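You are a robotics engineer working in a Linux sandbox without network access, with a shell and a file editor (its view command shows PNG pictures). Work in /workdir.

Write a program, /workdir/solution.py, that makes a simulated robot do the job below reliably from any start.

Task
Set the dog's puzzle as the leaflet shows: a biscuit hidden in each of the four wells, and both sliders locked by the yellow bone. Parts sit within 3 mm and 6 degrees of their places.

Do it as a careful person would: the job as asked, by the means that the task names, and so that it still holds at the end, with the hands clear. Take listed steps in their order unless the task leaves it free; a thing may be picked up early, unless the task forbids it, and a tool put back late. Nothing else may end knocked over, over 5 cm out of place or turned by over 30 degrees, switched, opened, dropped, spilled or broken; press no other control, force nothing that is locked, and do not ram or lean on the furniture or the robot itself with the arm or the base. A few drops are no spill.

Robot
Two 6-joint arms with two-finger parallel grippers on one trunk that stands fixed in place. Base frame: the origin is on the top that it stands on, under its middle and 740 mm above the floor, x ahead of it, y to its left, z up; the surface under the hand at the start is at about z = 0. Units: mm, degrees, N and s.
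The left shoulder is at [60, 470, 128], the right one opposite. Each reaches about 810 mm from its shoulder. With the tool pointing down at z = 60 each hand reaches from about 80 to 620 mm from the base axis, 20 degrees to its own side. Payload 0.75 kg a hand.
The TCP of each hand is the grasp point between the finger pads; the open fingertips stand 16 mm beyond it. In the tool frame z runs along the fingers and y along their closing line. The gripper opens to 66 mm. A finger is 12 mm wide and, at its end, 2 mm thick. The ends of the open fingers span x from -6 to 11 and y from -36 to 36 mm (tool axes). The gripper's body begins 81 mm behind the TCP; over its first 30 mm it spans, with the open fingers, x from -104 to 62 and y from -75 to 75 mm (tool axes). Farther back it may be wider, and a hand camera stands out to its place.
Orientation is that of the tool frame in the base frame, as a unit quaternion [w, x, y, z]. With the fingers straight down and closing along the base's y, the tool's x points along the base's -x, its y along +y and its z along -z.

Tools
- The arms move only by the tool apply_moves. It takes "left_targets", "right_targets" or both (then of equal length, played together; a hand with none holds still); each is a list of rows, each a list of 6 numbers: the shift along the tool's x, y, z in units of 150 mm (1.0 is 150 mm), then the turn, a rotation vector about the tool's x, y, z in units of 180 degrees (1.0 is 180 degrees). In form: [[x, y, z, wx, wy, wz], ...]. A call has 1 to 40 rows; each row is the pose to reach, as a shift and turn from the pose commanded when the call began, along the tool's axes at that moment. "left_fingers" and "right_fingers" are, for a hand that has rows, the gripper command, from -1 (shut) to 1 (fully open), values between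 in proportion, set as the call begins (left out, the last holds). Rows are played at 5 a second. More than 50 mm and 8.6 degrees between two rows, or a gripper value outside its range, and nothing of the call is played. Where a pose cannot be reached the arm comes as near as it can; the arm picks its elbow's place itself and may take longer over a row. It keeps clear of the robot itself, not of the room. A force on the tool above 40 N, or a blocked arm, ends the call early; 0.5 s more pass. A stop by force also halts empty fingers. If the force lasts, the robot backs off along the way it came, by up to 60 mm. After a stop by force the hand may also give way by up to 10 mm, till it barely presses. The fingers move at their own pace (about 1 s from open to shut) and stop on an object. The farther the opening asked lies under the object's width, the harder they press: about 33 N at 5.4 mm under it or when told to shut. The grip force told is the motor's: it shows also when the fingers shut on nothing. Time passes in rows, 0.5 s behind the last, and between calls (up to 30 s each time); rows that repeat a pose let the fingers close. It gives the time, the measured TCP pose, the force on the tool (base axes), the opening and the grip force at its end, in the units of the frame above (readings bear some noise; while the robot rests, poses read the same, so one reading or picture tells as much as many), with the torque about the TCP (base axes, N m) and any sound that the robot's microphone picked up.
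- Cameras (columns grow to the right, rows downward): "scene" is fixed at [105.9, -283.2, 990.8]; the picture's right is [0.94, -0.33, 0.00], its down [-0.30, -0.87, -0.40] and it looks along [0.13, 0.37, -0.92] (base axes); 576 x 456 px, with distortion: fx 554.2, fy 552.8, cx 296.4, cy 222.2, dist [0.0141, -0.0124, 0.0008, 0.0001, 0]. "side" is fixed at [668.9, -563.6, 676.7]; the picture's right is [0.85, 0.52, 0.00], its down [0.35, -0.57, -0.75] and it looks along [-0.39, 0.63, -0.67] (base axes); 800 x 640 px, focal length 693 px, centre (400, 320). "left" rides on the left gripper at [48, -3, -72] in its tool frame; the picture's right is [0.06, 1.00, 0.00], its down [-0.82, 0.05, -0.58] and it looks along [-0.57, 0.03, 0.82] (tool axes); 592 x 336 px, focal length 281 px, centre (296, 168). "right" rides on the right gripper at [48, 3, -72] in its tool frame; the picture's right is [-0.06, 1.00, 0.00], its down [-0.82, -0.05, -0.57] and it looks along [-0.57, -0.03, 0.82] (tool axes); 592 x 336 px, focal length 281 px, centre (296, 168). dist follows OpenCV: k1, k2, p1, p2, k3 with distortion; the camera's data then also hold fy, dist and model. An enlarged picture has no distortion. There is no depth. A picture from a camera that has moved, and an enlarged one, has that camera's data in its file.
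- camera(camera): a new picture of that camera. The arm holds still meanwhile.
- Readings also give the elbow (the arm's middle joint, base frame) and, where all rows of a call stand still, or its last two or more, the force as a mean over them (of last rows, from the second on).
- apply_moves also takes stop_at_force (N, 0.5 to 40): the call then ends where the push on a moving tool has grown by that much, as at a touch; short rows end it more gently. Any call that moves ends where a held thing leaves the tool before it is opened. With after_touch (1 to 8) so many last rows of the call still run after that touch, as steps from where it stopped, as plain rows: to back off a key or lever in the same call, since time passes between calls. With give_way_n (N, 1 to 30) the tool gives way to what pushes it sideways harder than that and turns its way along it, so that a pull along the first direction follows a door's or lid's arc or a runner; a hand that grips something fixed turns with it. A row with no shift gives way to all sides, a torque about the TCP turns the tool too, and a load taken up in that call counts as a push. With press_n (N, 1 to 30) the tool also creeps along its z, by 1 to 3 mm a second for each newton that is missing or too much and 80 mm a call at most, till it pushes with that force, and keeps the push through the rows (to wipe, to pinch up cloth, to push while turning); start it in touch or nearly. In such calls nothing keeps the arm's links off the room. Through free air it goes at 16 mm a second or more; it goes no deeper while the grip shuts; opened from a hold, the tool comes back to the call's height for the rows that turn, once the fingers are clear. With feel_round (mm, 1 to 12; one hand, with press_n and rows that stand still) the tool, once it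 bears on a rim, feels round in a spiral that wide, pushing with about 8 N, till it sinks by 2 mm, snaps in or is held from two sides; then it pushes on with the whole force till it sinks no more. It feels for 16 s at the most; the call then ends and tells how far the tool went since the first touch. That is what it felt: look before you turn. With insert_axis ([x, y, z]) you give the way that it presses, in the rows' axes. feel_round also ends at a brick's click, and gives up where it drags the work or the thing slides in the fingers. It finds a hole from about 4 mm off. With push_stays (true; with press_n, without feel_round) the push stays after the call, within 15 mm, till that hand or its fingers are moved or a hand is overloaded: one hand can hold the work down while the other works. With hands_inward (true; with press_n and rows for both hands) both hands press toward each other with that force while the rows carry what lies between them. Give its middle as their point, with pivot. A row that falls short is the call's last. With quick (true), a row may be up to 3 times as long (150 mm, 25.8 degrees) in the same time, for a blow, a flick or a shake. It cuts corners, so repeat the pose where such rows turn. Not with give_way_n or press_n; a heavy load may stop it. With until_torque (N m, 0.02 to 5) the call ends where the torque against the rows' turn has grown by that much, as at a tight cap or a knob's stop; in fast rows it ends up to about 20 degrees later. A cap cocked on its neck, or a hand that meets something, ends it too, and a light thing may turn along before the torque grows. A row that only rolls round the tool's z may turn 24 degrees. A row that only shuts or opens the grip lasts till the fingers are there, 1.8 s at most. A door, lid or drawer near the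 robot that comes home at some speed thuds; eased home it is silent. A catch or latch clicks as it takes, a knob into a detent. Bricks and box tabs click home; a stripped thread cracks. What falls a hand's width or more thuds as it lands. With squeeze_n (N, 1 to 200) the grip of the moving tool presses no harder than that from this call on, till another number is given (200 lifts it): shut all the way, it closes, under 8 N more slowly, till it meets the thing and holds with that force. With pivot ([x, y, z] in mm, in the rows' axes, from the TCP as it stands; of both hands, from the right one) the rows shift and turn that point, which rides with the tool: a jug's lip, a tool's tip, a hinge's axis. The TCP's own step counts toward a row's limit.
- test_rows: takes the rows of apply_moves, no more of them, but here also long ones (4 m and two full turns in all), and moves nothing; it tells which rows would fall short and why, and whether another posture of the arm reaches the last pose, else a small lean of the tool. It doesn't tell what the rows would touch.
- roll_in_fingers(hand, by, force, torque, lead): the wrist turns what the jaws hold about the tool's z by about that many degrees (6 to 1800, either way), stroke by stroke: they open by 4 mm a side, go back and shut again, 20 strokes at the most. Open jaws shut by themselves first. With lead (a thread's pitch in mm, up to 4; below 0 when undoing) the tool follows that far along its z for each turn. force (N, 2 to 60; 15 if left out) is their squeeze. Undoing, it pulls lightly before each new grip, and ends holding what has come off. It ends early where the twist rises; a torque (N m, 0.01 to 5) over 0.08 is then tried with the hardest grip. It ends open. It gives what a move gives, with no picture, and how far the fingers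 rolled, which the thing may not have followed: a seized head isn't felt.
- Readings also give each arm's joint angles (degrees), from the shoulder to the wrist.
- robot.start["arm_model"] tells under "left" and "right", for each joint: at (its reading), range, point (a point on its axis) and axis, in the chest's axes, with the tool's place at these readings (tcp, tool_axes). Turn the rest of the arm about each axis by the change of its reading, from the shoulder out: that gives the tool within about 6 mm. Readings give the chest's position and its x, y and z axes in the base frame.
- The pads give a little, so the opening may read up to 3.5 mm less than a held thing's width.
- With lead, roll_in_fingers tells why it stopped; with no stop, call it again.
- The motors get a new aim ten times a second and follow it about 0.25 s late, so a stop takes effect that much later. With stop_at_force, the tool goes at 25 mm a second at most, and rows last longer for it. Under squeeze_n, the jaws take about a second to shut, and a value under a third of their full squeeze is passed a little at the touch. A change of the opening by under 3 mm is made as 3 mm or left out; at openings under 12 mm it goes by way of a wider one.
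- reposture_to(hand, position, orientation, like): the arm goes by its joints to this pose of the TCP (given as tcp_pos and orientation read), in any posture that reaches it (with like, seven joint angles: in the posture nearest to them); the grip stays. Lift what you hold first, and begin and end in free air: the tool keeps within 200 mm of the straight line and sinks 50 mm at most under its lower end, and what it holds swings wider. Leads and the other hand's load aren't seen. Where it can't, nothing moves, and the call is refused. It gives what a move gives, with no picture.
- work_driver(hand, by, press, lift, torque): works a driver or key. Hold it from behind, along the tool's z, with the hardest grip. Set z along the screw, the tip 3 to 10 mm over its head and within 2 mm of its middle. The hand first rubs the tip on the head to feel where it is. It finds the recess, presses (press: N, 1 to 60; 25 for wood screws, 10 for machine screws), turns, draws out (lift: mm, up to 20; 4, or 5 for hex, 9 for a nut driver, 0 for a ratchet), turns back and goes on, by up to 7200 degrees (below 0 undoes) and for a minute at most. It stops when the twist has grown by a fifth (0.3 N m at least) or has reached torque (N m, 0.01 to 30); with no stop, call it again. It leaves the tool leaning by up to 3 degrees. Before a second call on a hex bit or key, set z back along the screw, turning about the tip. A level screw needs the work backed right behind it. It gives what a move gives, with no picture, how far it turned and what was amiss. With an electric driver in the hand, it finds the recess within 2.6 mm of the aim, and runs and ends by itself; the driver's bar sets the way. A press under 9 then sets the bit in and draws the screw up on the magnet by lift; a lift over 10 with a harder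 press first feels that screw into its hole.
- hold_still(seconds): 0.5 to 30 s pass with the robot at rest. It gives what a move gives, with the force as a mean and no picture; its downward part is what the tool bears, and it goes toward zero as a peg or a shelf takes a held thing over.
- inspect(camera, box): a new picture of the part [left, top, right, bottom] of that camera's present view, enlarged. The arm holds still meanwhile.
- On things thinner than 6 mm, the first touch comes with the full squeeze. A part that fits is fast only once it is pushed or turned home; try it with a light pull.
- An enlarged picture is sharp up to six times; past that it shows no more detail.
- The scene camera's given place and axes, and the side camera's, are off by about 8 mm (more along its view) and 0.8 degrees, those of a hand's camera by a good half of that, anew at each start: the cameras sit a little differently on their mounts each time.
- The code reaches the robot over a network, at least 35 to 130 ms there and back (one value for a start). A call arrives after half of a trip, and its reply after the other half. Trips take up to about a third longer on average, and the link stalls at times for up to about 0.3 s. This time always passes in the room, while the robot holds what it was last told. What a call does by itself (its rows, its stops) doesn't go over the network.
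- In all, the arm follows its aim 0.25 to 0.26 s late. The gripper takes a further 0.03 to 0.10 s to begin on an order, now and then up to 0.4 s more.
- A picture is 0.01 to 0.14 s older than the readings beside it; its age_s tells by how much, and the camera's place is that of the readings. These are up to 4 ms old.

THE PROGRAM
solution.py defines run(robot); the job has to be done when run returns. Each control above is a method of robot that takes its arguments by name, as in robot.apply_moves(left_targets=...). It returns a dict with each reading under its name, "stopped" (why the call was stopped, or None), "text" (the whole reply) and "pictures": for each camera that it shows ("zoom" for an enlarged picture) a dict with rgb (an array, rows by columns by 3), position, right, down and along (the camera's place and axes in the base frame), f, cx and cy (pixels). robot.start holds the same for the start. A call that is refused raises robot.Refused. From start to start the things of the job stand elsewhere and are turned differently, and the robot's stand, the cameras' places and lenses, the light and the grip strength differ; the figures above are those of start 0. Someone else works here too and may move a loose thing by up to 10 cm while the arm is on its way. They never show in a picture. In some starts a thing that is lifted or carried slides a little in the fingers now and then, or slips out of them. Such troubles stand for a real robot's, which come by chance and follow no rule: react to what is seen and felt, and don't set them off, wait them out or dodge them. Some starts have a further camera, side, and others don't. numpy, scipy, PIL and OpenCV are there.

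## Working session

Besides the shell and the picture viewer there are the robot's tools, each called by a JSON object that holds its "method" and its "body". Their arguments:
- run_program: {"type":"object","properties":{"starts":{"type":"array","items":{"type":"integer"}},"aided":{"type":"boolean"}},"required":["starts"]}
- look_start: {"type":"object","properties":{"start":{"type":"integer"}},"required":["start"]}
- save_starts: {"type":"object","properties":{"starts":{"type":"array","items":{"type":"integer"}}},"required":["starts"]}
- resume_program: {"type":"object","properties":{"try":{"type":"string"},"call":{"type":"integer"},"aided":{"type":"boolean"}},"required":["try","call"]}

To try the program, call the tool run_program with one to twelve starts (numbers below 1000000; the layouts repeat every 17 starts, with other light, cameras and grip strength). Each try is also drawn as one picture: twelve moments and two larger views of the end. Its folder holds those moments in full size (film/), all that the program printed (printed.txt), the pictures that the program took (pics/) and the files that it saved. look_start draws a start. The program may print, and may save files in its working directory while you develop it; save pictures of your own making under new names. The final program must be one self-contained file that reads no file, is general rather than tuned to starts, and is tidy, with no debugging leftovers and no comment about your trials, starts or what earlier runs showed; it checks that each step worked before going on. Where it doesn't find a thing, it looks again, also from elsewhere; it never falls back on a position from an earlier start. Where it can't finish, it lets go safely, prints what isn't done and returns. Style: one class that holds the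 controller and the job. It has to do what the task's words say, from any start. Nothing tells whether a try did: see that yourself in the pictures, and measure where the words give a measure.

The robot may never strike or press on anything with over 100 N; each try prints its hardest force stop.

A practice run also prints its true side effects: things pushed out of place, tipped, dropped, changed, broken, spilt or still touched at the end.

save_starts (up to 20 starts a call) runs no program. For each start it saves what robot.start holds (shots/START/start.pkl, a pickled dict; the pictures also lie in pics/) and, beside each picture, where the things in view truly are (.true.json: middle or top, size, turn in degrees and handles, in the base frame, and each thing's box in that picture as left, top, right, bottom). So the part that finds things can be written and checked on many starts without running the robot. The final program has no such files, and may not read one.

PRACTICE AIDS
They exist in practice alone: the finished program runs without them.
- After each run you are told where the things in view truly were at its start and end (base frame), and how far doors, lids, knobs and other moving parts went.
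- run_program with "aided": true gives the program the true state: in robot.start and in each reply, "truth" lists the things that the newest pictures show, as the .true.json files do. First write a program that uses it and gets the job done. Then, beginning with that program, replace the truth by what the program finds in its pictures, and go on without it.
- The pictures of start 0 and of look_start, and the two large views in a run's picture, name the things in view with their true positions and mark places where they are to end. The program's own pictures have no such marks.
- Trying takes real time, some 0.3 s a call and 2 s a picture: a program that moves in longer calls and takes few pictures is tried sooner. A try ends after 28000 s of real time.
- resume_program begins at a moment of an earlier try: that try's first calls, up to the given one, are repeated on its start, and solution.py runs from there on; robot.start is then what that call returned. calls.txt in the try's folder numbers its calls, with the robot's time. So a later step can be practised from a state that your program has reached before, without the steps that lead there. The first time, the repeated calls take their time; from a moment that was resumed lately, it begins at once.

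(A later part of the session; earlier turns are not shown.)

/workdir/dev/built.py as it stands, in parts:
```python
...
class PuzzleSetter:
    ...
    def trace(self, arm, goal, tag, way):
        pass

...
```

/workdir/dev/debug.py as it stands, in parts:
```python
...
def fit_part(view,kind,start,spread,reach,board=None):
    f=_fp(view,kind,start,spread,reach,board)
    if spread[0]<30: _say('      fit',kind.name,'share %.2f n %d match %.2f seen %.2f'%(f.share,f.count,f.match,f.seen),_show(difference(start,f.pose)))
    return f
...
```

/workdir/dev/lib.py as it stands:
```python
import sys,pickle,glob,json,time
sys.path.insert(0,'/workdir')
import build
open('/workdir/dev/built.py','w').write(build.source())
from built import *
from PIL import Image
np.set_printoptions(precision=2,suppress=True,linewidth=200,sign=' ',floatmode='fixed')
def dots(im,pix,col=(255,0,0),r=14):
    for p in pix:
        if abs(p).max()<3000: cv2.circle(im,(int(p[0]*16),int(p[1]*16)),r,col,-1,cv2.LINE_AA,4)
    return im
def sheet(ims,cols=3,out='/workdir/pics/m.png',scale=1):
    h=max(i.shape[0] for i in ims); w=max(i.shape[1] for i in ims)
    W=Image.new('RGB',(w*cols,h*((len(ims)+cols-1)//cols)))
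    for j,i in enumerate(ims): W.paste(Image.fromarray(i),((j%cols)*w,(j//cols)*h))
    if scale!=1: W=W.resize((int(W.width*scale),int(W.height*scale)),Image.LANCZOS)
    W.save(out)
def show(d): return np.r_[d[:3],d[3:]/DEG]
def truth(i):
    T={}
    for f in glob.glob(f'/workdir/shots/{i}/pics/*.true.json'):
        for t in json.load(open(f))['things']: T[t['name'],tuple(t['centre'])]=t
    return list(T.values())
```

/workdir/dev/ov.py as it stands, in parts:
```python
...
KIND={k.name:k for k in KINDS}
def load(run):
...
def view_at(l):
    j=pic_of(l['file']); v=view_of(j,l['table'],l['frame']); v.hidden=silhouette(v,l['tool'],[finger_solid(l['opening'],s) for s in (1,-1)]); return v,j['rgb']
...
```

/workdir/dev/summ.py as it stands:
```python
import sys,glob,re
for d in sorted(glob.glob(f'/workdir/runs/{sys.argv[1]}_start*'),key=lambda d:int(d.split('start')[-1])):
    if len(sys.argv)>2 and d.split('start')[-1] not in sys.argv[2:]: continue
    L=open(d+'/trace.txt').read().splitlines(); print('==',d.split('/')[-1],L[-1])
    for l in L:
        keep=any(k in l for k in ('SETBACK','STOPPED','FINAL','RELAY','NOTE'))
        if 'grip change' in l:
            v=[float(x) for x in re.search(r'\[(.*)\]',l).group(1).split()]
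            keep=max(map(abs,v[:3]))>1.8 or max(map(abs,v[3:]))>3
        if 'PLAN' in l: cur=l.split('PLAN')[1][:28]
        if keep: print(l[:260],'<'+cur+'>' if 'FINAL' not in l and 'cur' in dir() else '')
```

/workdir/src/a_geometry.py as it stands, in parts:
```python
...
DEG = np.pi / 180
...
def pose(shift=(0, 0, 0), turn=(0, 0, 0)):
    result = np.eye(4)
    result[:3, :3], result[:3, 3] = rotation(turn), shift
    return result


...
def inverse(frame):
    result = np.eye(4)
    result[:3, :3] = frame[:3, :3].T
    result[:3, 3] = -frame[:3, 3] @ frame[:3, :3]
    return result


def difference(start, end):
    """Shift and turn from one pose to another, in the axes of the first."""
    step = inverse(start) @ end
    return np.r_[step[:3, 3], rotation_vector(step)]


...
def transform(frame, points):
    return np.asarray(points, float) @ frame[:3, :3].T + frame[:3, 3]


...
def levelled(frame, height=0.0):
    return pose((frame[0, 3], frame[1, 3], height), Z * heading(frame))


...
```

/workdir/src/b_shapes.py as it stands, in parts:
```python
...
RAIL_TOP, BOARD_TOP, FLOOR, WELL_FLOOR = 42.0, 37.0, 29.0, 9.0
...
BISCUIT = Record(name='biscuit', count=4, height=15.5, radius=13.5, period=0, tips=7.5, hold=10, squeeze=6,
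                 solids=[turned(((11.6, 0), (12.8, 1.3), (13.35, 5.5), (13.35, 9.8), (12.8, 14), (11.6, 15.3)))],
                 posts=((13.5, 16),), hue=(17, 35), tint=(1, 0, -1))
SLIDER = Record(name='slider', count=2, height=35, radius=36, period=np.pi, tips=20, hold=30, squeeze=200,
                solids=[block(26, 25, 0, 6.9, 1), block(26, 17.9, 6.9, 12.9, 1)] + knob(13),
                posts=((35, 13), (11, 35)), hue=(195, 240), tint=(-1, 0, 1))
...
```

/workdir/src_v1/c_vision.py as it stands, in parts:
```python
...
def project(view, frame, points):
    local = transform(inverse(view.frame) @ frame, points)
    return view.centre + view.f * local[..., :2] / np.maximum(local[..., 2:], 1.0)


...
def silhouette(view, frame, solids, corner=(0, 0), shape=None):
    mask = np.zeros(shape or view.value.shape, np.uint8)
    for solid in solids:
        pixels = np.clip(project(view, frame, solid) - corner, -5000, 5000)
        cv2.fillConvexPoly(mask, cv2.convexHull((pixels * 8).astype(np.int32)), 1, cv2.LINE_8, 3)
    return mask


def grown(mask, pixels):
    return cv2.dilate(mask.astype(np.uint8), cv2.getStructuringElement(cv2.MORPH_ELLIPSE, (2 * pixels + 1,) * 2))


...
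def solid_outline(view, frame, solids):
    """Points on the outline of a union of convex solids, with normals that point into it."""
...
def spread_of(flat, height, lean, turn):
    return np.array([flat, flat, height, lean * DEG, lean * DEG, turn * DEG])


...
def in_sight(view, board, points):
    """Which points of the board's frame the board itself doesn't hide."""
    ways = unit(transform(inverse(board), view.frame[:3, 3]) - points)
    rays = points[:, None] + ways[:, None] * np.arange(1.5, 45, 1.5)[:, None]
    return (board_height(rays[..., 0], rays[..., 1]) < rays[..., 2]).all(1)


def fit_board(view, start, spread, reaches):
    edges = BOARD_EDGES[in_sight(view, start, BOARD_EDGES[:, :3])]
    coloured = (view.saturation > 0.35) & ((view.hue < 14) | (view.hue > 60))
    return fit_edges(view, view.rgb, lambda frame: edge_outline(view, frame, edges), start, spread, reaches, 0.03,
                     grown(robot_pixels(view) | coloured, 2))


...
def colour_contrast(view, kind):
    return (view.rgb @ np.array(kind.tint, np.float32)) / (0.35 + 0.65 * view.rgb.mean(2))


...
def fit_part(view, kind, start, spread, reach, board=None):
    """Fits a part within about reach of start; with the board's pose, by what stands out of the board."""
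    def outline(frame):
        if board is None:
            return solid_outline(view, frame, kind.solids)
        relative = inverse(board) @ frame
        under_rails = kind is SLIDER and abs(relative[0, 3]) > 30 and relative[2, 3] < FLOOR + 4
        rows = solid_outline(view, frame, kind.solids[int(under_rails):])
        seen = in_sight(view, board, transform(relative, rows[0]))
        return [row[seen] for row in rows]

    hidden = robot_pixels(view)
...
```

{"method": "run_program", "body": {"starts": [1,2,3,4,5,6], "aided": true}}

```text
start 1: the program ran to its end; ended at 185 s after 132 calls; force stops 0; side effects: puzzle biscuit3 is still touched; picture: runs/012_start1/film.png
truly, at the start (base frame, mm): dog puzzle board middle [352.0, 49.0, 21.0], turned 12.0 degrees; dog biscuit middle [307.0, -190.0, 8.0], turned 6.0 degrees; dog biscuit middle [252.0, -252.0, 8.0], turned -2.0 degrees; dog biscuit middle [-2.0, -146.0, 8.0], turned 12.0 degrees; dog biscuit middle [4.0, -205.0, 8.0], turned 139.0 degrees; blue slider middle [108.0, -156.0, 18.0], turned 151.0 degrees; blue slider middle [82.0, 304.0, 18.0], turned 2.0 degrees; yellow bone block middle [198.0, 274.0, 17.0], turned 86.0 degrees; red round cover middle [151.0, 90.0, 26.0], turned 155.0 degrees; green square cover middle [378.0, -196.0, 20.0], turned -8.0 degrees
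truly, at the end (base frame, mm): dog puzzle board middle [352.0, 49.0, 21.0], turned 12.0 degrees; dog biscuit middle [415.0, 24.0, 17.0], turned 37.0 degrees; dog biscuit middle [291.0, 86.0, 17.0], turned 26.0 degrees; dog biscuit middle [307.0, -2.0, 17.0], turned 11.0 degrees; dog biscuit middle [371.0, 59.0, 67.0], turned 161.0 degrees; blue slider middle [108.0, -156.0, 18.0], turned 151.0 degrees; blue slider middle [82.0, 304.0, 18.0], turned 2.0 degrees; yellow bone block middle [198.0, 274.0, 17.0], turned 86.0 degrees; red round cover middle [151.0, 90.0, 26.0], turned 155.0 degrees; green square cover middle [378.0, -196.0, 20.0], turned -8.0 degrees
the right hand cannot put the biscuit there as it holds it
 132  184.9 END cpu 13

start 2: the program ran to its end; ended at 243 s after 170 calls; force stops 0; side effects: none; picture: runs/012_start2/film.png
truly, at the start (base frame, mm): dog puzzle board middle [350.0, 9.0, 21.0], turned 170.0 degrees; dog biscuit middle [374.0, -197.0, 8.0], turned -108.0 degrees; dog biscuit middle [214.0, -271.0, 8.0], turned 128.0 degrees; dog biscuit middle [157.0, -223.0, 8.0], turned 46.0 degrees; dog biscuit middle [4.0, -251.0, 8.0], turned 93.0 degrees; blue slider middle [47.0, -135.0, 18.0], turned -99.0 degrees; blue slider middle [-5.0, 225.0, 18.0], turned -141.0 degrees; yellow bone block middle [352.0, 239.0, 17.0], turned -126.0 degrees; red round cover middle [135.0, -29.0, 26.0], turned 115.0 degrees; green square cover middle [219.0, -164.0, 20.0], turned 78.0 degrees
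truly, at the end (base frame, mm): dog puzzle board middle [350.0, 9.0, 21.0], turned 170.0 degrees; dog biscuit middle [303.0, 59.0, 17.0], turned -90.0 degrees; dog biscuit middle [394.0, -44.0, 17.0], turned 130.0 degrees; dog biscuit middle [414.0, 39.0, 17.0], turned 35.0 degrees; dog biscuit middle [292.0, -28.0, 17.0], turned 17.0 degrees; blue slider middle [47.0, -135.0, 18.0], turned -99.0 degrees; blue slider middle [354.0, 48.0, 47.0], turned -10.0 degrees; yellow bone block middle [352.0, 239.0, 17.0], turned -126.0 degrees; red round cover middle [135.0, -29.0, 26.0], turned 115.0 degrees; green square cover middle [219.0, -164.0, 20.0], turned 78.0 degrees
the slider does not lie in its place
 170  242.4 END cpu 13

start 3: the program ran to its end; ended at 237 s after 167 calls; force stops 0; side effects: none; picture: runs/012_start3/film.png
truly, at the start (base frame, mm): dog puzzle board middle [193.0, 9.0, 21.0], turned 164.0 degrees; dog biscuit middle [121.0, 205.0, 8.0], turned 95.0 degrees; dog biscuit middle [125.0, 264.0, 8.0], turned -52.0 degrees; dog biscuit middle [229.0, 206.0, 8.0], turned 66.0 degrees; dog biscuit middle [208.0, 302.0, 8.0], turned 133.0 degrees; blue slider middle [306.0, 243.0, 18.0], turned 1.0 degrees; blue slider middle [251.0, -254.0, 18.0], turned -129.0 degrees; yellow bone block middle [284.0, -352.0, 17.0], turned 164.0 degrees; red round cover middle [405.0, -160.0, 26.0], turned 14.0 degrees; green square cover middle [347.0, 386.0, 20.0], turned 133.0 degrees; leaflet middle [563.0, 181.0, 133.0], turned -71.0 degrees
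truly, at the end (base frame, mm): dog puzzle board middle [193.0, 9.0, 21.0], turned 164.0 degrees; dog biscuit middle [130.0, -24.0, 17.0], turned 10.0 degrees; dog biscuit middle [230.0, -51.0, 17.0], turned -166.0 degrees; dog biscuit middle [258.0, 32.0, 17.0], turned 7.0 degrees; dog biscuit middle [152.0, 63.0, 17.0], turned 56.0 degrees; blue slider middle [203.0, 49.0, 47.0], turned -16.0 degrees; blue slider middle [251.0, -254.0, 18.0], turned -129.0 degrees; yellow bone block middle [284.0, -352.0, 17.0], turned 164.0 degrees; red round cover middle [405.0, -160.0, 26.0], turned 14.0 degrees; green square cover middle [347.0, 386.0, 20.0], turned 133.0 degrees; leaflet middle [563.0, 181.0, 133.0], turned -71.0 degrees
the biscuit is no longer where it was
the slider does not lie in its place
 167  237.2 END cpu 16

start 4: the program ran to its end; ended at 239 s after 159 calls; force stops 0; side effects: puzzle biscuit3 is still touched; picture: runs/012_start4/film.png
truly, at the start (base frame, mm): dog puzzle board middle [213.0, -97.0, 21.0], turned -180.0 degrees; dog biscuit middle [355.0, 61.0, 8.0], turned 12.0 degrees; dog biscuit middle [285.0, 185.0, 8.0], turned 50.0 degrees; dog biscuit middle [432.0, 24.0, 8.0], turned -33.0 degrees; dog biscuit middle [388.0, 210.0, 8.0], turned -165.0 degrees; blue slider middle [463.0, 124.0, 18.0], turned -3.0 degrees; blue slider middle [340.0, -245.0, 18.0], turned 166.0 degrees; yellow bone block middle [132.0, -323.0, 17.0], turned -28.0 degrees; red round cover middle [242.0, -277.0, 26.0], turned 33.0 degrees; green square cover middle [316.0, 308.0, 20.0], turned -15.0 degrees; leaflet middle [631.0, -97.0, 133.0], turned -90.0 degrees
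truly, at the end (base frame, mm): dog puzzle board middle [213.0, -97.0, 21.0], turned -180.0 degrees; dog biscuit middle [155.0, -59.0, 17.0], turned 2.0 degrees; dog biscuit middle [269.0, -57.0, 17.0], turned 21.0 degrees; dog biscuit middle [264.0, -142.0, 17.0], turned -16.0 degrees; dog biscuit middle [255.0, 502.0, 250.0], turned -135.0 degrees; blue slider middle [463.0, 124.0, 18.0], turned -3.0 degrees; blue slider middle [340.0, -245.0, 18.0], turned 166.0 degrees; yellow bone block middle [132.0, -323.0, 17.0], turned -28.0 degrees; red round cover middle [242.0, -277.0, 26.0], turned 33.0 degrees; green square cover middle [316.0, 308.0, 20.0], turned -15.0 degrees
the biscuit is no longer where it was
the biscuit is no longer where it was
lost biscuit
 159  236.2 END cpu 19

start 5: the program ran to its end; ended at 330 s after 227 calls; force stops 0; side effects: none; picture: runs/012_start5/film.png
truly, at the start (base frame, mm): dog puzzle board middle [245.0, 10.0, 21.0], turned 137.0 degrees; dog biscuit middle [234.0, 221.0, 8.0], turned -103.0 degrees; dog biscuit middle [253.0, 272.0, 8.0], turned -14.0 degrees; dog biscuit middle [315.0, 250.0, 8.0], turned -86.0 degrees; dog biscuit middle [373.0, 280.0, 8.0], turned 67.0 degrees; blue slider middle [477.0, 101.0, 18.0], turned 114.0 degrees; blue slider middle [299.0, -316.0, 18.0], turned 159.0 degrees; yellow bone block middle [198.0, -230.0, 17.0], turned 177.0 degrees; red round cover middle [479.0, -200.0, 26.0], turned 169.0 degrees; green square cover middle [468.0, 314.0, 20.0], turned -37.0 degrees; leaflet middle [662.0, 50.0, 133.0], turned -82.0 degrees
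truly, at the end (base frame, mm): dog puzzle board middle [247.0, 8.0, 21.0], turned 136.0 degrees; dog biscuit middle [253.0, -60.0, 17.0], turned -120.0 degrees; dog biscuit middle [236.0, 78.0, 17.0], turned -44.0 degrees; dog biscuit middle [179.0, 11.0, 17.0], turned -3.0 degrees; dog biscuit middle [314.0, -2.0, 17.0], turned 140.0 degrees; blue slider middle [234.0, 76.0, 47.0], turned 136.0 degrees; blue slider middle [316.0, -1.0, 47.0], turned 136.0 degrees; yellow bone block middle [198.0, -230.0, 17.0], turned 177.0 degrees; red round cover middle [479.0, -200.0, 26.0], turned 169.0 degrees; green square cover middle [468.0, 314.0, 20.0], turned -37.0 degrees; leaflet middle [662.0, 50.0, 133.0], turned -82.0 degrees
the slider does not lie in its place
 227  329.5 END cpu 14

start 6: the program ran to its end; ended at 282 s after 197 calls; force stops 0; side effects: none; picture: runs/012_start6/film.png
truly, at the start (base frame, mm): dog puzzle board middle [235.0, -42.0, 21.0], turned 28.0 degrees; dog biscuit middle [186.0, 129.0, 8.0], turned -64.0 degrees; dog biscuit middle [148.0, 283.0, 8.0], turned -57.0 degrees; dog biscuit middle [322.0, 209.0, 8.0], turned 60.0 degrees; dog biscuit middle [291.0, 309.0, 8.0], turned 67.0 degrees; blue slider middle [438.0, 224.0, 18.0], turned 110.0 degrees; blue slider middle [304.0, -372.0, 18.0], turned 136.0 degrees; yellow bone block middle [493.0, -245.0, 17.0], turned 25.0 degrees; red round cover middle [210.0, -317.0, 26.0], turned -109.0 degrees; green square cover middle [359.0, 300.0, 20.0], turned -30.0 degrees; leaflet middle [640.0, 60.0, 133.0], turned -96.0 degrees
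truly, at the end (base frame, mm): dog puzzle board middle [235.0, -42.0, 21.0], turned 28.0 degrees; dog biscuit middle [168.0, -24.0, 17.0], turned -84.0 degrees; dog biscuit middle [259.0, 24.0, 17.0], turned -178.0 degrees; dog biscuit middle [204.0, -101.0, 17.0], turned 42.0 degrees; dog biscuit middle [306.0, -51.0, 17.0], turned 38.0 degrees; blue slider middle [438.0, 224.0, 18.0], turned 110.0 degrees; blue slider middle [207.0, -102.0, 47.0], turned 29.0 degrees; yellow bone block middle [493.0, -245.0, 17.0], turned 25.0 degrees; red round cover middle [210.0, -317.0, 26.0], turned -109.0 degrees; green square cover middle [359.0, 300.0, 20.0], turned -30.0 degrees
the slider needs another grip
the slider does not lie in its place
 197  281.3 END cpu 13
```

```bash
cd /workdir && python3 dev/summ.py 012
```

```text
== 012_start1  132  184.9 END cpu 13
 131  184.9     grip change [0.7 1.1 -7.5 6.3 -3.9 -0.0] 25.1 < biscuit right [6 -209] -> [>
 131  184.9 SETBACK in carry : the right hand cannot put the biscuit there as it holds it < biscuit right [6 -209] -> [>
 132  184.9 FINAL sl[-225.8 -109.8 -28.5] tilt 0 yaw -41 | sl[-336.8 -109.8 -28.5] tilt 0 yaw -41 | bo[-103.9 292.1 -29.0] tilt 0 yaw 74 | ro[-136.1 35.9 -29.0] tilt 0 yaw -0 | sq[-77.5 -291.1 -29.0] tilt 0 yaw -20 
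== 012_start2  170  242.4 END cpu 13
 169  242.4 SETBACK in inspect : the slider does not lie in its place < slider left [-1 228] -> [-5>
 170  242.4 FINAL sl[58.3 0.9 0.5] tilt 0 yaw 0 | sl[-52.7 0.9 0.5] tilt 0 yaw 0 | bo[38.0 -186.9 -29.0] tilt 0 yaw 64 | ro[257.1 28.8 -29.0] tilt 0 yaw 0 | sq[47.0 147.1 -29.0] tilt 0 yaw -2 
== 012_start3  167  237.2 END cpu 16
  33   65.5 SETBACK in pick : the biscuit is no longer where it was < biscuit left [126 266] -> [>
 166  237.2 SETBACK in inspect : the slider does not lie in its place < slider left [308 243] -> [->
 167  237.2 FINAL sl[56.9 -1.2 0.5] tilt 0 yaw 0 | sl[-54.1 -1.2 0.5] tilt 0 yaw 0 | bo[-187.0 361.9 -29.0] tilt 0 yaw 0 | ro[-198.4 58.0 -29.0] tilt 0 yaw 0 | sq[-96.1 -450.8 -29.0] tilt 0 yaw -31 
== 012_start4  159  236.2 END cpu 19
  49   86.8     grip change [-1.2 3.2 3.8 14.1 -2.8 0.0] 25.1 < biscuit left [354 59] -> [5>
  53   92.1     grip change [1.5 -1.2 -1.4 -6.7 -4.1 0.0] 25.1 < biscuit left [354 59] -> [5>
  61  101.5     grip change [-3.6 1.1 4.2 -0.3 15.0 0.0] 25.1 < biscuit left [354 59] -> [5>
  63  104.8     grip change [-0.2 0.4 0.3 -2.1 5.2 0.0] 25.1 < biscuit left [354 59] -> [5>
  75  127.0 SETBACK in pick : the biscuit is no longer where it was < biscuit left [388 208] -> [>
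 154  231.5 SETBACK in pick : the biscuit is no longer where it was < biscuit left [363 299] -> [>
 159  236.2 FINAL sl[-71.5 188.0 -28.5] tilt 0 yaw -14 | sl[-182.5 188.0 -28.5] tilt 0 yaw -14 | bo[81.0 266.0 -29.0] tilt 0 yaw -28 | ro[23.0 134.0 -29.0] tilt 0 yaw -0 | sq[-155.0 -451.0 -29.0] tilt 0 yaw -15 
== 012_start5  227  329.5 END cpu 14
  46   80.8     grip change [-0.2 -1.4 3.9 3.6 1.1 0.0] 25.8 < biscuit left [262 271] -> [>
 226  329.5 SETBACK in inspect : the slider does not lie in its place < slider left [480 94] -> [56>
 227  329.5 FINAL sl[-0.4 -1.5 0.5] tilt 0 yaw 0 | sl[1.1 0.1 0.5] tilt 0 yaw 0 | bo[-130.1 245.2 -29.0] tilt 0 yaw 41 | ro[-259.4 -57.5 -29.0] tilt 0 yaw -0 | sq[1.6 -419.6 -29.0] tilt 0 yaw 7 
== 012_start6  197  281.3 END cpu 13
 157  223.9 SETBACK in pick : the slider needs another grip < slider right [308 -381] -> >
 173  246.0     grip change [1.4 0.2 2.1 -2.1 -0.3 0.1] 17.9 < slider right [305 -369] -> >
 196  281.3 SETBACK in inspect : the slider does not lie in its place < slider right [305 -369] -> >
 197  281.3 FINAL sl[2.6 0.2 0.5] tilt 0 yaw 1 | sl[-108.4 0.2 0.5] tilt 0 yaw 1 | bo[132.5 -260.4 -29.0] tilt 0 yaw -3 | ro[-99.2 -277.1 -29.0] tilt 0 yaw -0 | sq[218.0 197.8 -29.0] tilt 0 yaw 32 
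```

```bash
cd /workdir && grep -h 'INSPECT sl' runs/012_*/trace.txt; grep -B3 'no longer' runs/012_start[34]/trace.txt | cut -c1-150; python3 dev/ov.py 012_start1 131 012_start2 169 012_start3 166 33 012_start4 49 61 75 154 012_start5 46 226 012_start6 173 196
```

```text
 169  242.4   INSPECT slider share 0.89 n 98 [-0.1 2.3 -3.9 1.0 -4.9 -0.9] true [2.8 0.9 0.5] tilt 0 yaw 0
 166  237.2   INSPECT slider share 1.00 n 159 [0.9 0.2 0.0 3.2 -2.7 -0.6] true [1.4 -1.2 0.5] tilt 0 yaw 0
 173  252.0   INSPECT slider share 0.88 n 102 [-0.8 -0.9 -1.1 -1.7 -0.3 -1.4] true [-1.3 1.8 0.5] tilt 0 yaw 0
 185  270.6   INSPECT slider share 1.00 n 143 [-0.6 -3.0 -1.4 0.6 -0.1 0.0] true [-0.4 -1.5 0.5] tilt 0 yaw 0
 213  310.0   INSPECT slider share 0.94 n 90 [0.4 -0.6 -1.6 -0.0 3.5 -0.8] true [2.8 -0.4 0.5] tilt 0 yaw 0
 226  329.5   INSPECT slider share 0.23 n 21 [1.5 0.5 1.3 0.4 -2.8 -0.5] true [1.1 0.1 0.5] tilt 0 yaw 0
 185  261.5   INSPECT slider share 0.98 n 158 [0.2 -0.1 0.4 0.9 0.3 -0.2] true [-0.1 1.5 0.5] tilt 0 yaw 0
 196  281.3   INSPECT slider share 0.69 n 74 [2.4 -1.5 3.6 1.0 -2.4 0.8] true [2.6 0.2 0.5] tilt 0 yaw 1
runs/012_start3/trace.txt-  30   63.4       travel 36 miss [-1.7 2.2 0.5] low 82 stretch 0.43
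runs/012_start3/trace.txt-  32   65.5       travel 16 miss [0.1 3.0 0.4] low 27 stretch 0.40
runs/012_start3/trace.txt-  33   65.5       fit biscuit share 0.00 n 0 match 0.00 seen 1.00 [0.0 0.0 0.0 0.0 0.0 0.0]
runs/012_start3/trace.txt:  33   65.5 SETBACK in pick : the biscuit is no longer where it was
--
runs/012_start4/trace.txt-  72  124.7       travel 36 miss [-0.1 1.9 3.5] low 84 stretch 0.56
runs/012_start4/trace.txt-  74  127.0       travel 16 miss [0.5 1.5 -2.1] low 26 stretch 0.60
runs/012_start4/trace.txt-  75  127.0       fit biscuit share 0.00 n 0 match 0.00 seen 1.00 [0.0 0.0 0.0 0.0 0.0 0.0]
runs/012_start4/trace.txt:  75  127.0 SETBACK in pick : the biscuit is no longer where it was
--
runs/012_start4/trace.txt- 147  223.7       fit biscuit share 0.63 n 72 match 0.72 seen 0.99 [0.1 -0.4 -0.9 0.0 -0.0 -0.0]
runs/012_start4/trace.txt- 151  228.4     settle True 4 calls miss [0.3 -0.2 0.1] [0.3 0.0 -0.6]
runs/012_start4/trace.txt- 154  231.5       fit biscuit share 0.59 n 49 match 0.83 seen 0.93 [-0.4 0.3 -0.6 -0.0 0.0 0.0]
runs/012_start4/trace.txt: 154  231.5 SETBACK in pick : the biscuit is no longer where it was
```

View /workdir/pics/m.png

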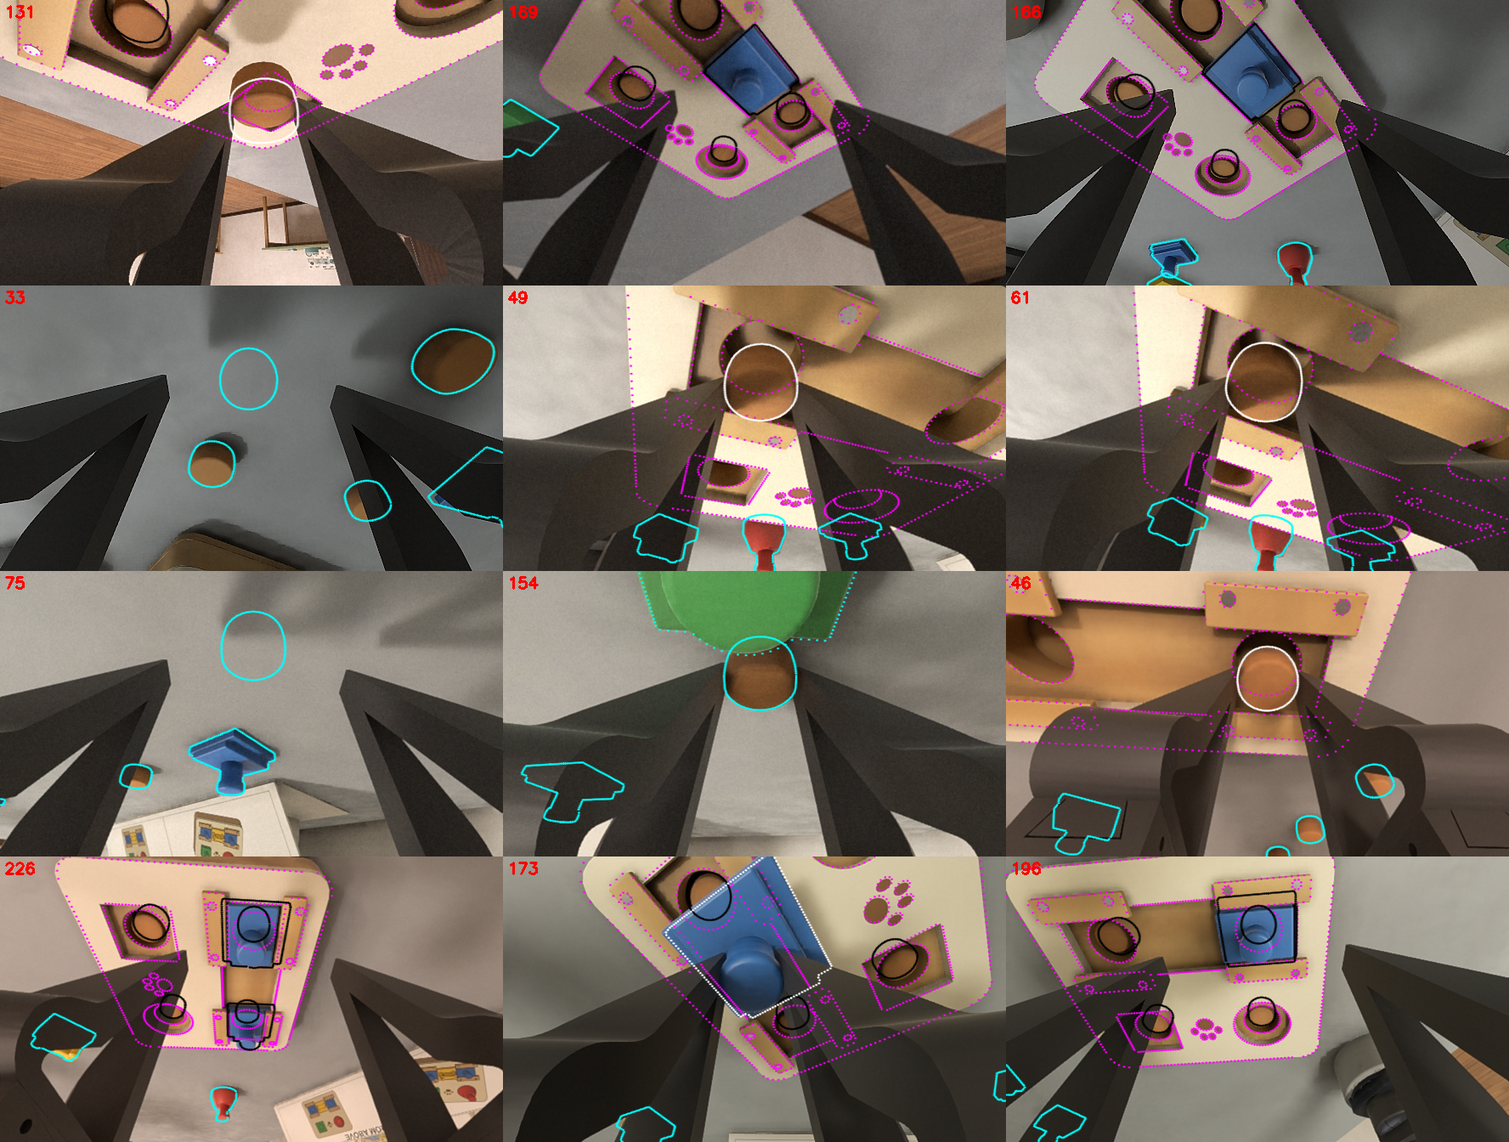

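```bash
cd /workdir && python3 - <<'E'
p='src/c_vision.py'; s=open(p).read()
s=s.replace('''        if board is None:
            return solid_outline(view, frame, kind.solids)
        relative = inverse(board) @ frame
        under_rails = kind is SLIDER and abs(relative[0, 3]) > 30 and relative[2, 3] < FLOOR + 4
        rows = solid_outline(view, frame, kind.solids[int(under_rails):])
        seen = in_sight(view, board, transform(relative, rows[0]))
        return [row[seen] for row in rows]
''','''        rows = solid_outline(view, frame, kind.solids)
        if board is None:
            return rows
        seen = in_sight(view, board, transform(inverse(board) @ frame, rows[0]))
        return [row[seen] for row in rows]
''')
open(p,'w').write(s)
E
cat > dev/t_insp.py <<'E'
from ov import *
import re,built
ims=[]
for run in sys.argv[2:]:
    L,m=load(run)
    for line in open(f'/workdir/runs/{run}/trace.txt'):
        if 'INSPECT' not in line: continue
        c=int(line.split()[0]); l=L[c]; n,p=l['placed'][-1]; kind=KIND[n]
        if (sys.argv[1]=='b')!=(kind is BISCUIT): continue
        v,im=view_at(l); im=im.copy()
        hid=v.hidden.copy()
        for n2,p2 in l['placed']:
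            if n2!='biscuit': v.hidden=v.hidden|grown(silhouette(v,l['board']@p2,KIND[n2].solids),1)
        b=fit_board(v,levelled(l['board']),spread_of(8,1,.3,4),(20,14,9,6,4,2,2)).pose; v.hidden=hid
        sp=np.array([5 if kind is SLIDER else 0.7,0.7,0.3,0.3*DEG,0.3*DEG,1*DEG if kind.period else 1e-3])
        if kind is BISCUIT: sp=spread_of(2,.3,.3,.1)
        f=fit_part(v,kind,b@p,sp,4 if kind is SLIDER else 2.5,b)
        bad=[fit_part(v,kind,b@p@pose(s,t),sp,4 if kind is SLIDER else 2.5,b).share for s,t in (((0,2,-4),X*-.16),((0,-2,-4),X*.16),((2,0,-4),Y*.16),((-2,0,-4),Y*-.16))] if 0 else ''
        print(run[-6:],c,n,'share %.2f n %d match %.2f'%(f.share,f.count,f.match),show(difference(b@p,f.pose)),line.split('true')[1].strip(),bad)
        o=solid_outline(v,f.pose,kind.solids); ok=in_sight(v,b,transform(inverse(b)@f.pose,o[0]))
        ctr=project(v,f.pose,Z*10).astype(int); big=cv2.resize(im,None,fx=2,fy=2,interpolation=cv2.INTER_CUBIC)
        dots(big,o[1][ok]*2+.5,(255,255,255),14); big=cv2.copyMakeBorder(big,200,200,200,200,0)
        r=70 if kind is BISCUIT else 150
        crop=big[ctr[1]*2+200-r:ctr[1]*2+200+r,ctr[0]*2+200-r:ctr[0]*2+200+r].copy(); cv2.putText(crop,f'{c} {f.share:.2f}',(3,15),0,.5,(255,0,0),1); ims.append(crop)
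sheet(ims,10 if sys.argv[1]=='b' else 5)
E
python3 dev/t_insp.py p 011_start0 012_start2 012_start3 012_start5 012_start6
```

```text
start0 163 slider share 0.95 n 141 match 0.92 [ 0.40 -0.40  0.05 -0.05 -0.08  0.21] [0.7 -1.3 0.5] tilt 0 yaw 0 
start0 184 slider share 1.00 n 35 match 0.69 [-0.85 -0.82  0.01 -0.01  0.05 -0.16] [-0.1 -1.4 0.5] tilt 0 yaw 0 
start0 219 slider share 0.89 n 91 match 0.74 [ 0.76 -0.04 -0.16  0.23 -0.19 -0.13] [0.7 -1.3 0.5] tilt 0 yaw -1 
start0 231 slider share 0.95 n 39 match 0.64 [ 0.68 -0.58 -0.08  0.06 -0.02 -0.21] [0.5 -1.1 0.5] tilt 0 yaw 0 
start0 274 bone share 0.76 n 116 match 0.84 [ 0.22 -0.23  0.24  0.19 -0.03  0.19] [-0.0 -1.3 0.0] tilt 0 yaw 0 
start0 302 round cover share 0.92 n 89 match 0.82 [ 0.23 -0.17 -0.27 -0.03 -0.04 -0.00] [0.2 -0.3 0.0] tilt 0 yaw -0 
start0 331 square cover share 0.97 n 85 match 0.82 [-0.51 -0.52 -0.42 -0.04  0.03  0.14] [-1.1 -0.9 0.0] tilt 0 yaw 0 
start2 169 slider share 0.76 n 118 match 0.93 [ 0.01  1.41 -0.38 -0.27 -0.05 -0.22] [2.8 0.9 0.5] tilt 0 yaw 0 
start3 166 slider share 1.00 n 161 match 0.97 [ 0.85  0.16  0.04  0.18 -0.06 -0.05] [1.4 -1.2 0.5] tilt 0 yaw 0 
start5 173 slider share 0.91 n 98 match 0.86 [-1.25  0.35 -0.17 -0.28  0.08  0.11] [-1.3 1.8 0.5] tilt 0 yaw 0 
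start5 185 slider share 0.97 n 77 match 0.67 [-0.57 -0.82 -0.07  0.05 -0.10 -0.01] [-0.4 -1.5 0.5] tilt 0 yaw 0 
start5 213 slider share 0.83 n 85 match 0.84 [ 1.07 -0.33 -0.26  0.14 -0.05  0.06] [2.8 -0.4 0.5] tilt 0 yaw 0 
start5 226 slider share 0.97 n 28 match 0.68 [ 0.85  0.32  0.00 -0.01  0.00 -0.21] [1.1 0.1 0.5] tilt 0 yaw 0 
start6 185 slider share 0.98 n 159 match 0.96 [ 0.30 -0.16  0.11  0.05  0.02 -0.22] [-0.1 1.5 0.5] tilt 0 yaw 0 
start6 196 slider share 0.57 n 40 match 0.73 [ 2.60  0.22  0.30 -0.02 -0.04  0.16] [2.6 0.2 0.5] tilt 0 yaw 1 
```

View /workdir/pics/m.png

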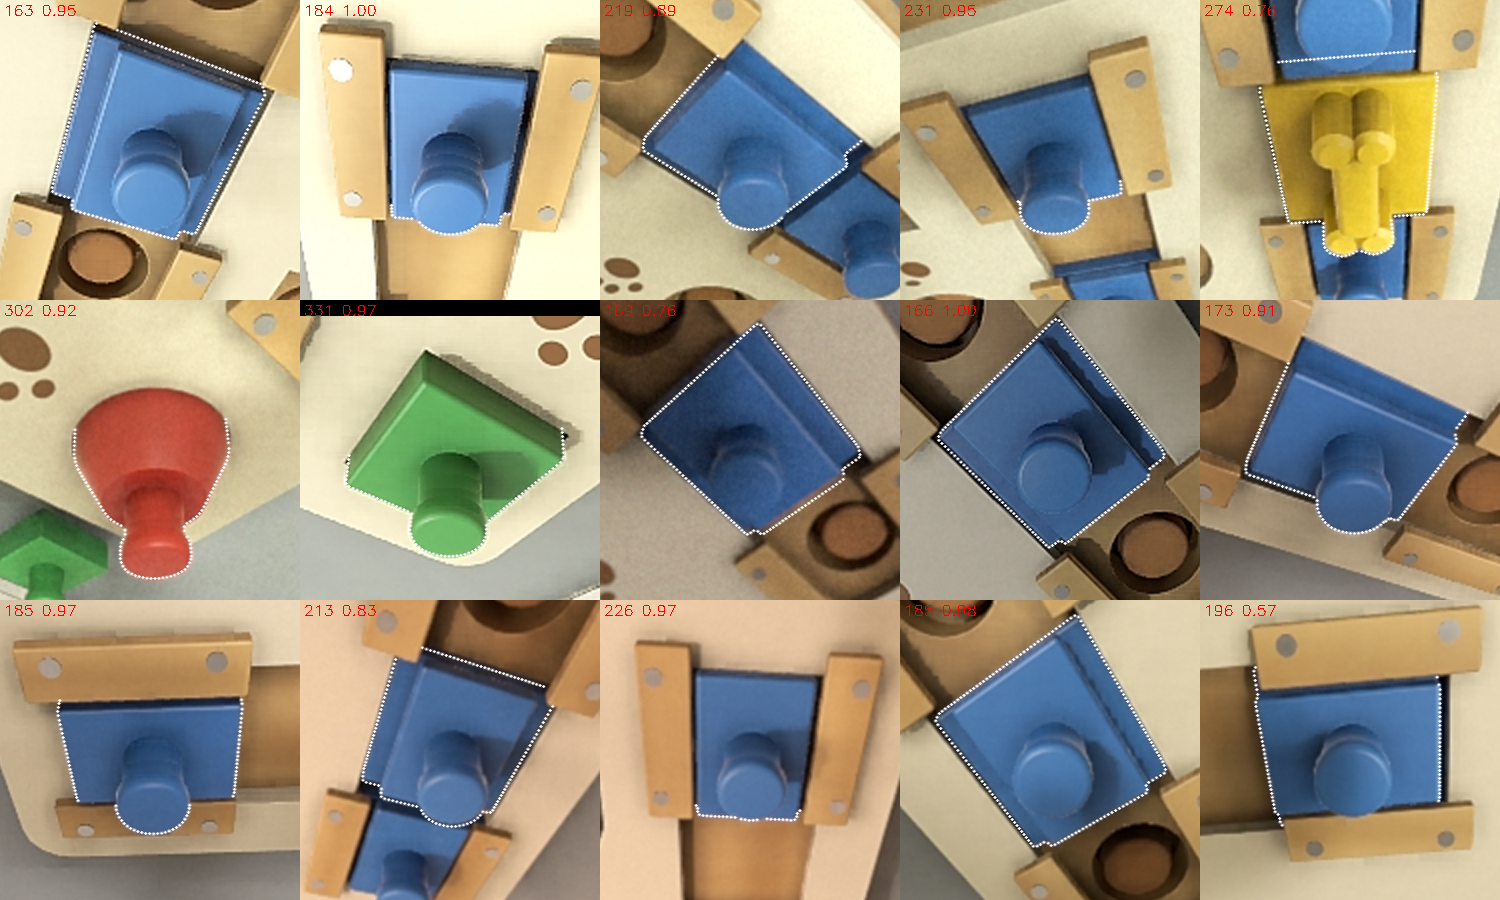

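```bash
cd /workdir && python3 - <<'E'
p='src/c_vision.py'; s=open(p).read()
s=s.replace("    return (view.rgb @ np.array(kind.tint, np.float32)) / (0.35 + 0.65 * view.rgb.mean(2))","    return np.maximum(view.rgb @ np.array(kind.tint, np.float32), 0) / (0.35 + 0.65 * view.rgb.mean(2))")
open(p,'w').write(s)
E
python3 dev/t_insp.py p 011_start0 012_start2 012_start3 012_start5 012_start6; python3 dev/t_insp.py b 011_start0 012_start1 012_start2 012_start3 012_start4 012_start5 012_start6
```

```text
start0 163 slider share 0.81 n 124 match 0.93 [ 1.39 -0.34 -0.34  0.02  0.19  0.06] [0.7 -1.3 0.5] tilt 0 yaw 0 
start0 184 slider share 1.00 n 34 match 0.69 [-1.19 -0.71 -0.02  0.00  0.07 -0.11] [-0.1 -1.4 0.5] tilt 0 yaw 0 
start0 219 slider share 0.82 n 84 match 0.74 [ 0.17 -0.38 -0.17  0.16  0.02  0.12] [0.7 -1.3 0.5] tilt 0 yaw -1 
start0 231 slider share 0.85 n 35 match 0.64 [ 1.30 -0.54 -0.09  0.05 -0.02 -0.41] [0.5 -1.1 0.5] tilt 0 yaw 0 
start0 274 bone share 0.71 n 111 match 0.84 [ 0.55 -0.20  0.16  0.15  0.04  0.14] [-0.0 -1.3 0.0] tilt 0 yaw 0 
start0 302 round cover share 0.92 n 89 match 0.82 [ 0.23 -0.17 -0.27 -0.03 -0.04 -0.00] [0.2 -0.3 0.0] tilt 0 yaw -0 
start0 331 square cover share 0.97 n 85 match 0.81 [-0.49 -0.51 -0.44 -0.04  0.04  0.17] [-1.1 -0.9 0.0] tilt 0 yaw 0 
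start2 169 slider share 0.75 n 117 match 0.93 [-0.06  1.50 -0.39 -0.28 -0.03 -0.35] [2.8 0.9 0.5] tilt 0 yaw 0 
start3 166 slider share 0.98 n 157 match 0.97 [ 0.71  0.19 -0.01  0.14 -0.09 -0.19] [1.4 -1.2 0.5] tilt 0 yaw 0 
start5 173 slider share 0.72 n 78 match 0.86 [-1.61  0.56 -0.21 -0.25  0.16  0.12] [-1.3 1.8 0.5] tilt 0 yaw 0 
start5 185 slider share 0.95 n 74 match 0.67 [-0.67 -0.60 -0.30  0.04 -0.04  0.03] [-0.4 -1.5 0.5] tilt 0 yaw 0 
start5 213 slider share 0.82 n 84 match 0.84 [ 1.07 -0.28 -0.32  0.15 -0.03  0.17] [2.8 -0.4 0.5] tilt 0 yaw 0 
start5 226 slider share 0.97 n 28 match 0.68 [ 1.27  0.29 -0.02  0.02 -0.04  0.13] [1.1 0.1 0.5] tilt 0 yaw 0 
start6 185 slider share 0.98 n 158 match 0.97 [ 0.57 -0.23 -0.41  0.03  0.14 -0.18] [-0.1 1.5 0.5] tilt 0 yaw 0 
start6 196 slider share 0.90 n 63 match 0.74 [ 2.09  0.10  0.39 -0.01 -0.04  0.24] [2.6 0.2 0.5] tilt 0 yaw 1 
start0 54 biscuit share 0.95 n 69 match 0.63 [-0.32 -0.85  0.10  0.03  0.02 -0.00] [0.1 0.6 0.0] tilt 0 yaw 0 
start0 79 biscuit share 0.78 n 39 match 0.64 [ 0.17  0.38 -0.05 -0.01 -0.00 -0.00] [1.5 -0.5 0.0] tilt 0 yaw 0 
start0 108 biscuit share 0.85 n 35 match 0.51 [ 0.09  0.58  0.05 -0.01 -0.00 -0.00] [0.4 -2.1 0.0] tilt 0 yaw -0 
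start0 134 biscuit share 0.78 n 29 match 0.63 [-0.01  3.68  0.08 -0.01 -0.01 -0.00] [2.3 1.6 0.0] tilt 0 yaw 0 
start1 60 biscuit share 0.98 n 46 match 0.56 [ 0.76  1.15  0.06 -0.01  0.01  0.00] [0.9 -0.5 0.0] tilt 0 yaw 0 
start1 89 biscuit share 0.83 n 35 match 0.60 [-0.45  2.22  0.04  0.01  0.01 -0.00] [0.0 2.9 0.0] tilt 0 yaw 0 
start1 115 biscuit share 0.81 n 30 match 0.47 [ 0.13  2.91  0.04 -0.01 -0.02 -0.00] [0.9 2.4 0.0] tilt 0 yaw -0 
start2 55 biscuit share 0.98 n 44 match 0.64 [-1.05  0.37 -0.00  0.01  0.00 -0.00] [-1.3 0.5 0.0] tilt 0 yaw -0 
start2 80 biscuit share 0.98 n 45 match 0.66 [-0.63 -0.91 -0.01  0.00  0.02 -0.00] [-0.5 -1.4 0.0] tilt 0 yaw 0 
start2 106 biscuit share 0.86 n 30 match 0.57 [-0.01 -1.05  0.00  0.00 -0.00 -0.00] [-0.5 -1.1 0.0] tilt 0 yaw 0 
start2 135 biscuit share 0.92 n 33 match 0.54 [-1.44 -0.43 -0.02 -0.00 -0.01 -0.00] [-1.3 -0.5 0.0] tilt 0 yaw 0 
start3 64 biscuit share 0.88 n 49 match 0.65 [-1.07 -0.39 -0.11  0.02  0.01 -0.00] [-1.2 -0.6 0.0] tilt 0 yaw -0 
start3 87 biscuit share 1.00 n 57 match 0.59 [-0.58  0.03 -0.09  0.02  0.00  0.00] [-0.6 -0.0 0.0] tilt 0 yaw -0 
start3 112 biscuit share 0.88 n 43 match 0.64 [-0.50  2.34 -0.07  0.01 -0.00 -0.00] [-0.5 3.1 0.0] tilt 0 yaw 0 
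start3 140 biscuit share 0.85 n 61 match 0.59 [-0.35  1.79 -0.10 -0.02 -0.05  0.00] [-0.1 1.5 0.0] tilt 0 yaw 0 
start4 70 biscuit share 0.50 n 14 match 0.45 [ 1.13  0.26 -0.01 -0.00 -0.00 -0.00] [2.5 2.0 0.0] tilt 0 yaw -0 
start4 106 biscuit share 0.92 n 34 match 0.35 [-0.95 -0.13 -0.01  0.00 -0.02  0.00] [-0.5 0.0 0.0] tilt 0 yaw -0 
start4 138 biscuit share 0.74 n 28 match 0.54 [-0.06 -0.51 -0.03  0.00  0.02  0.00] [1.0 -1.0 0.0] tilt 0 yaw 0 
start5 60 biscuit share 0.68 n 46 match 0.56 [ 0.83 -3.50  0.08  0.03  0.01  0.00] [0.3 -2.3 0.0] tilt 0 yaw 0 
start5 85 biscuit share 0.87 n 48 match 0.59 [ 0.21  1.23  0.06 -0.02 -0.00  0.00] [-0.9 0.3 0.0] tilt 0 yaw 0 
start5 111 biscuit share 0.91 n 60 match 0.56 [ 0.40 -0.47  0.00 -0.03 -0.02 -0.00] [-0.3 1.6 0.0] tilt 0 yaw 0 
start5 143 biscuit share 0.80 n 28 match 0.50 [-0.22 -1.64 -0.02  0.02 -0.01 -0.00] [0.6 0.4 0.0] tilt 0 yaw 0 
start6 56 biscuit share 0.88 n 53 match 0.57 [-0.74  1.17  0.07 -0.00 -0.02  0.00] [0.2 1.0 0.0] tilt 0 yaw 0 
start6 89 biscuit share 0.85 n 40 match 0.66 [ 1.11 -1.88  0.02  0.02  0.01 -0.00] [1.3 1.3 0.0] tilt 0 yaw -0 
start6 123 biscuit share 0.64 n 23 match 0.36 [ 2.40 -1.57  0.06  0.01 -0.01  0.00] [3.0 -1.3 0.0] tilt 0 yaw 0 
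start6 153 biscuit share 0.80 n 28 match 0.35 [ 0.21 -1.01  0.06  0.01  0.00  0.00] [0.4 2.5 0.0] tilt 0 yaw 0 
```

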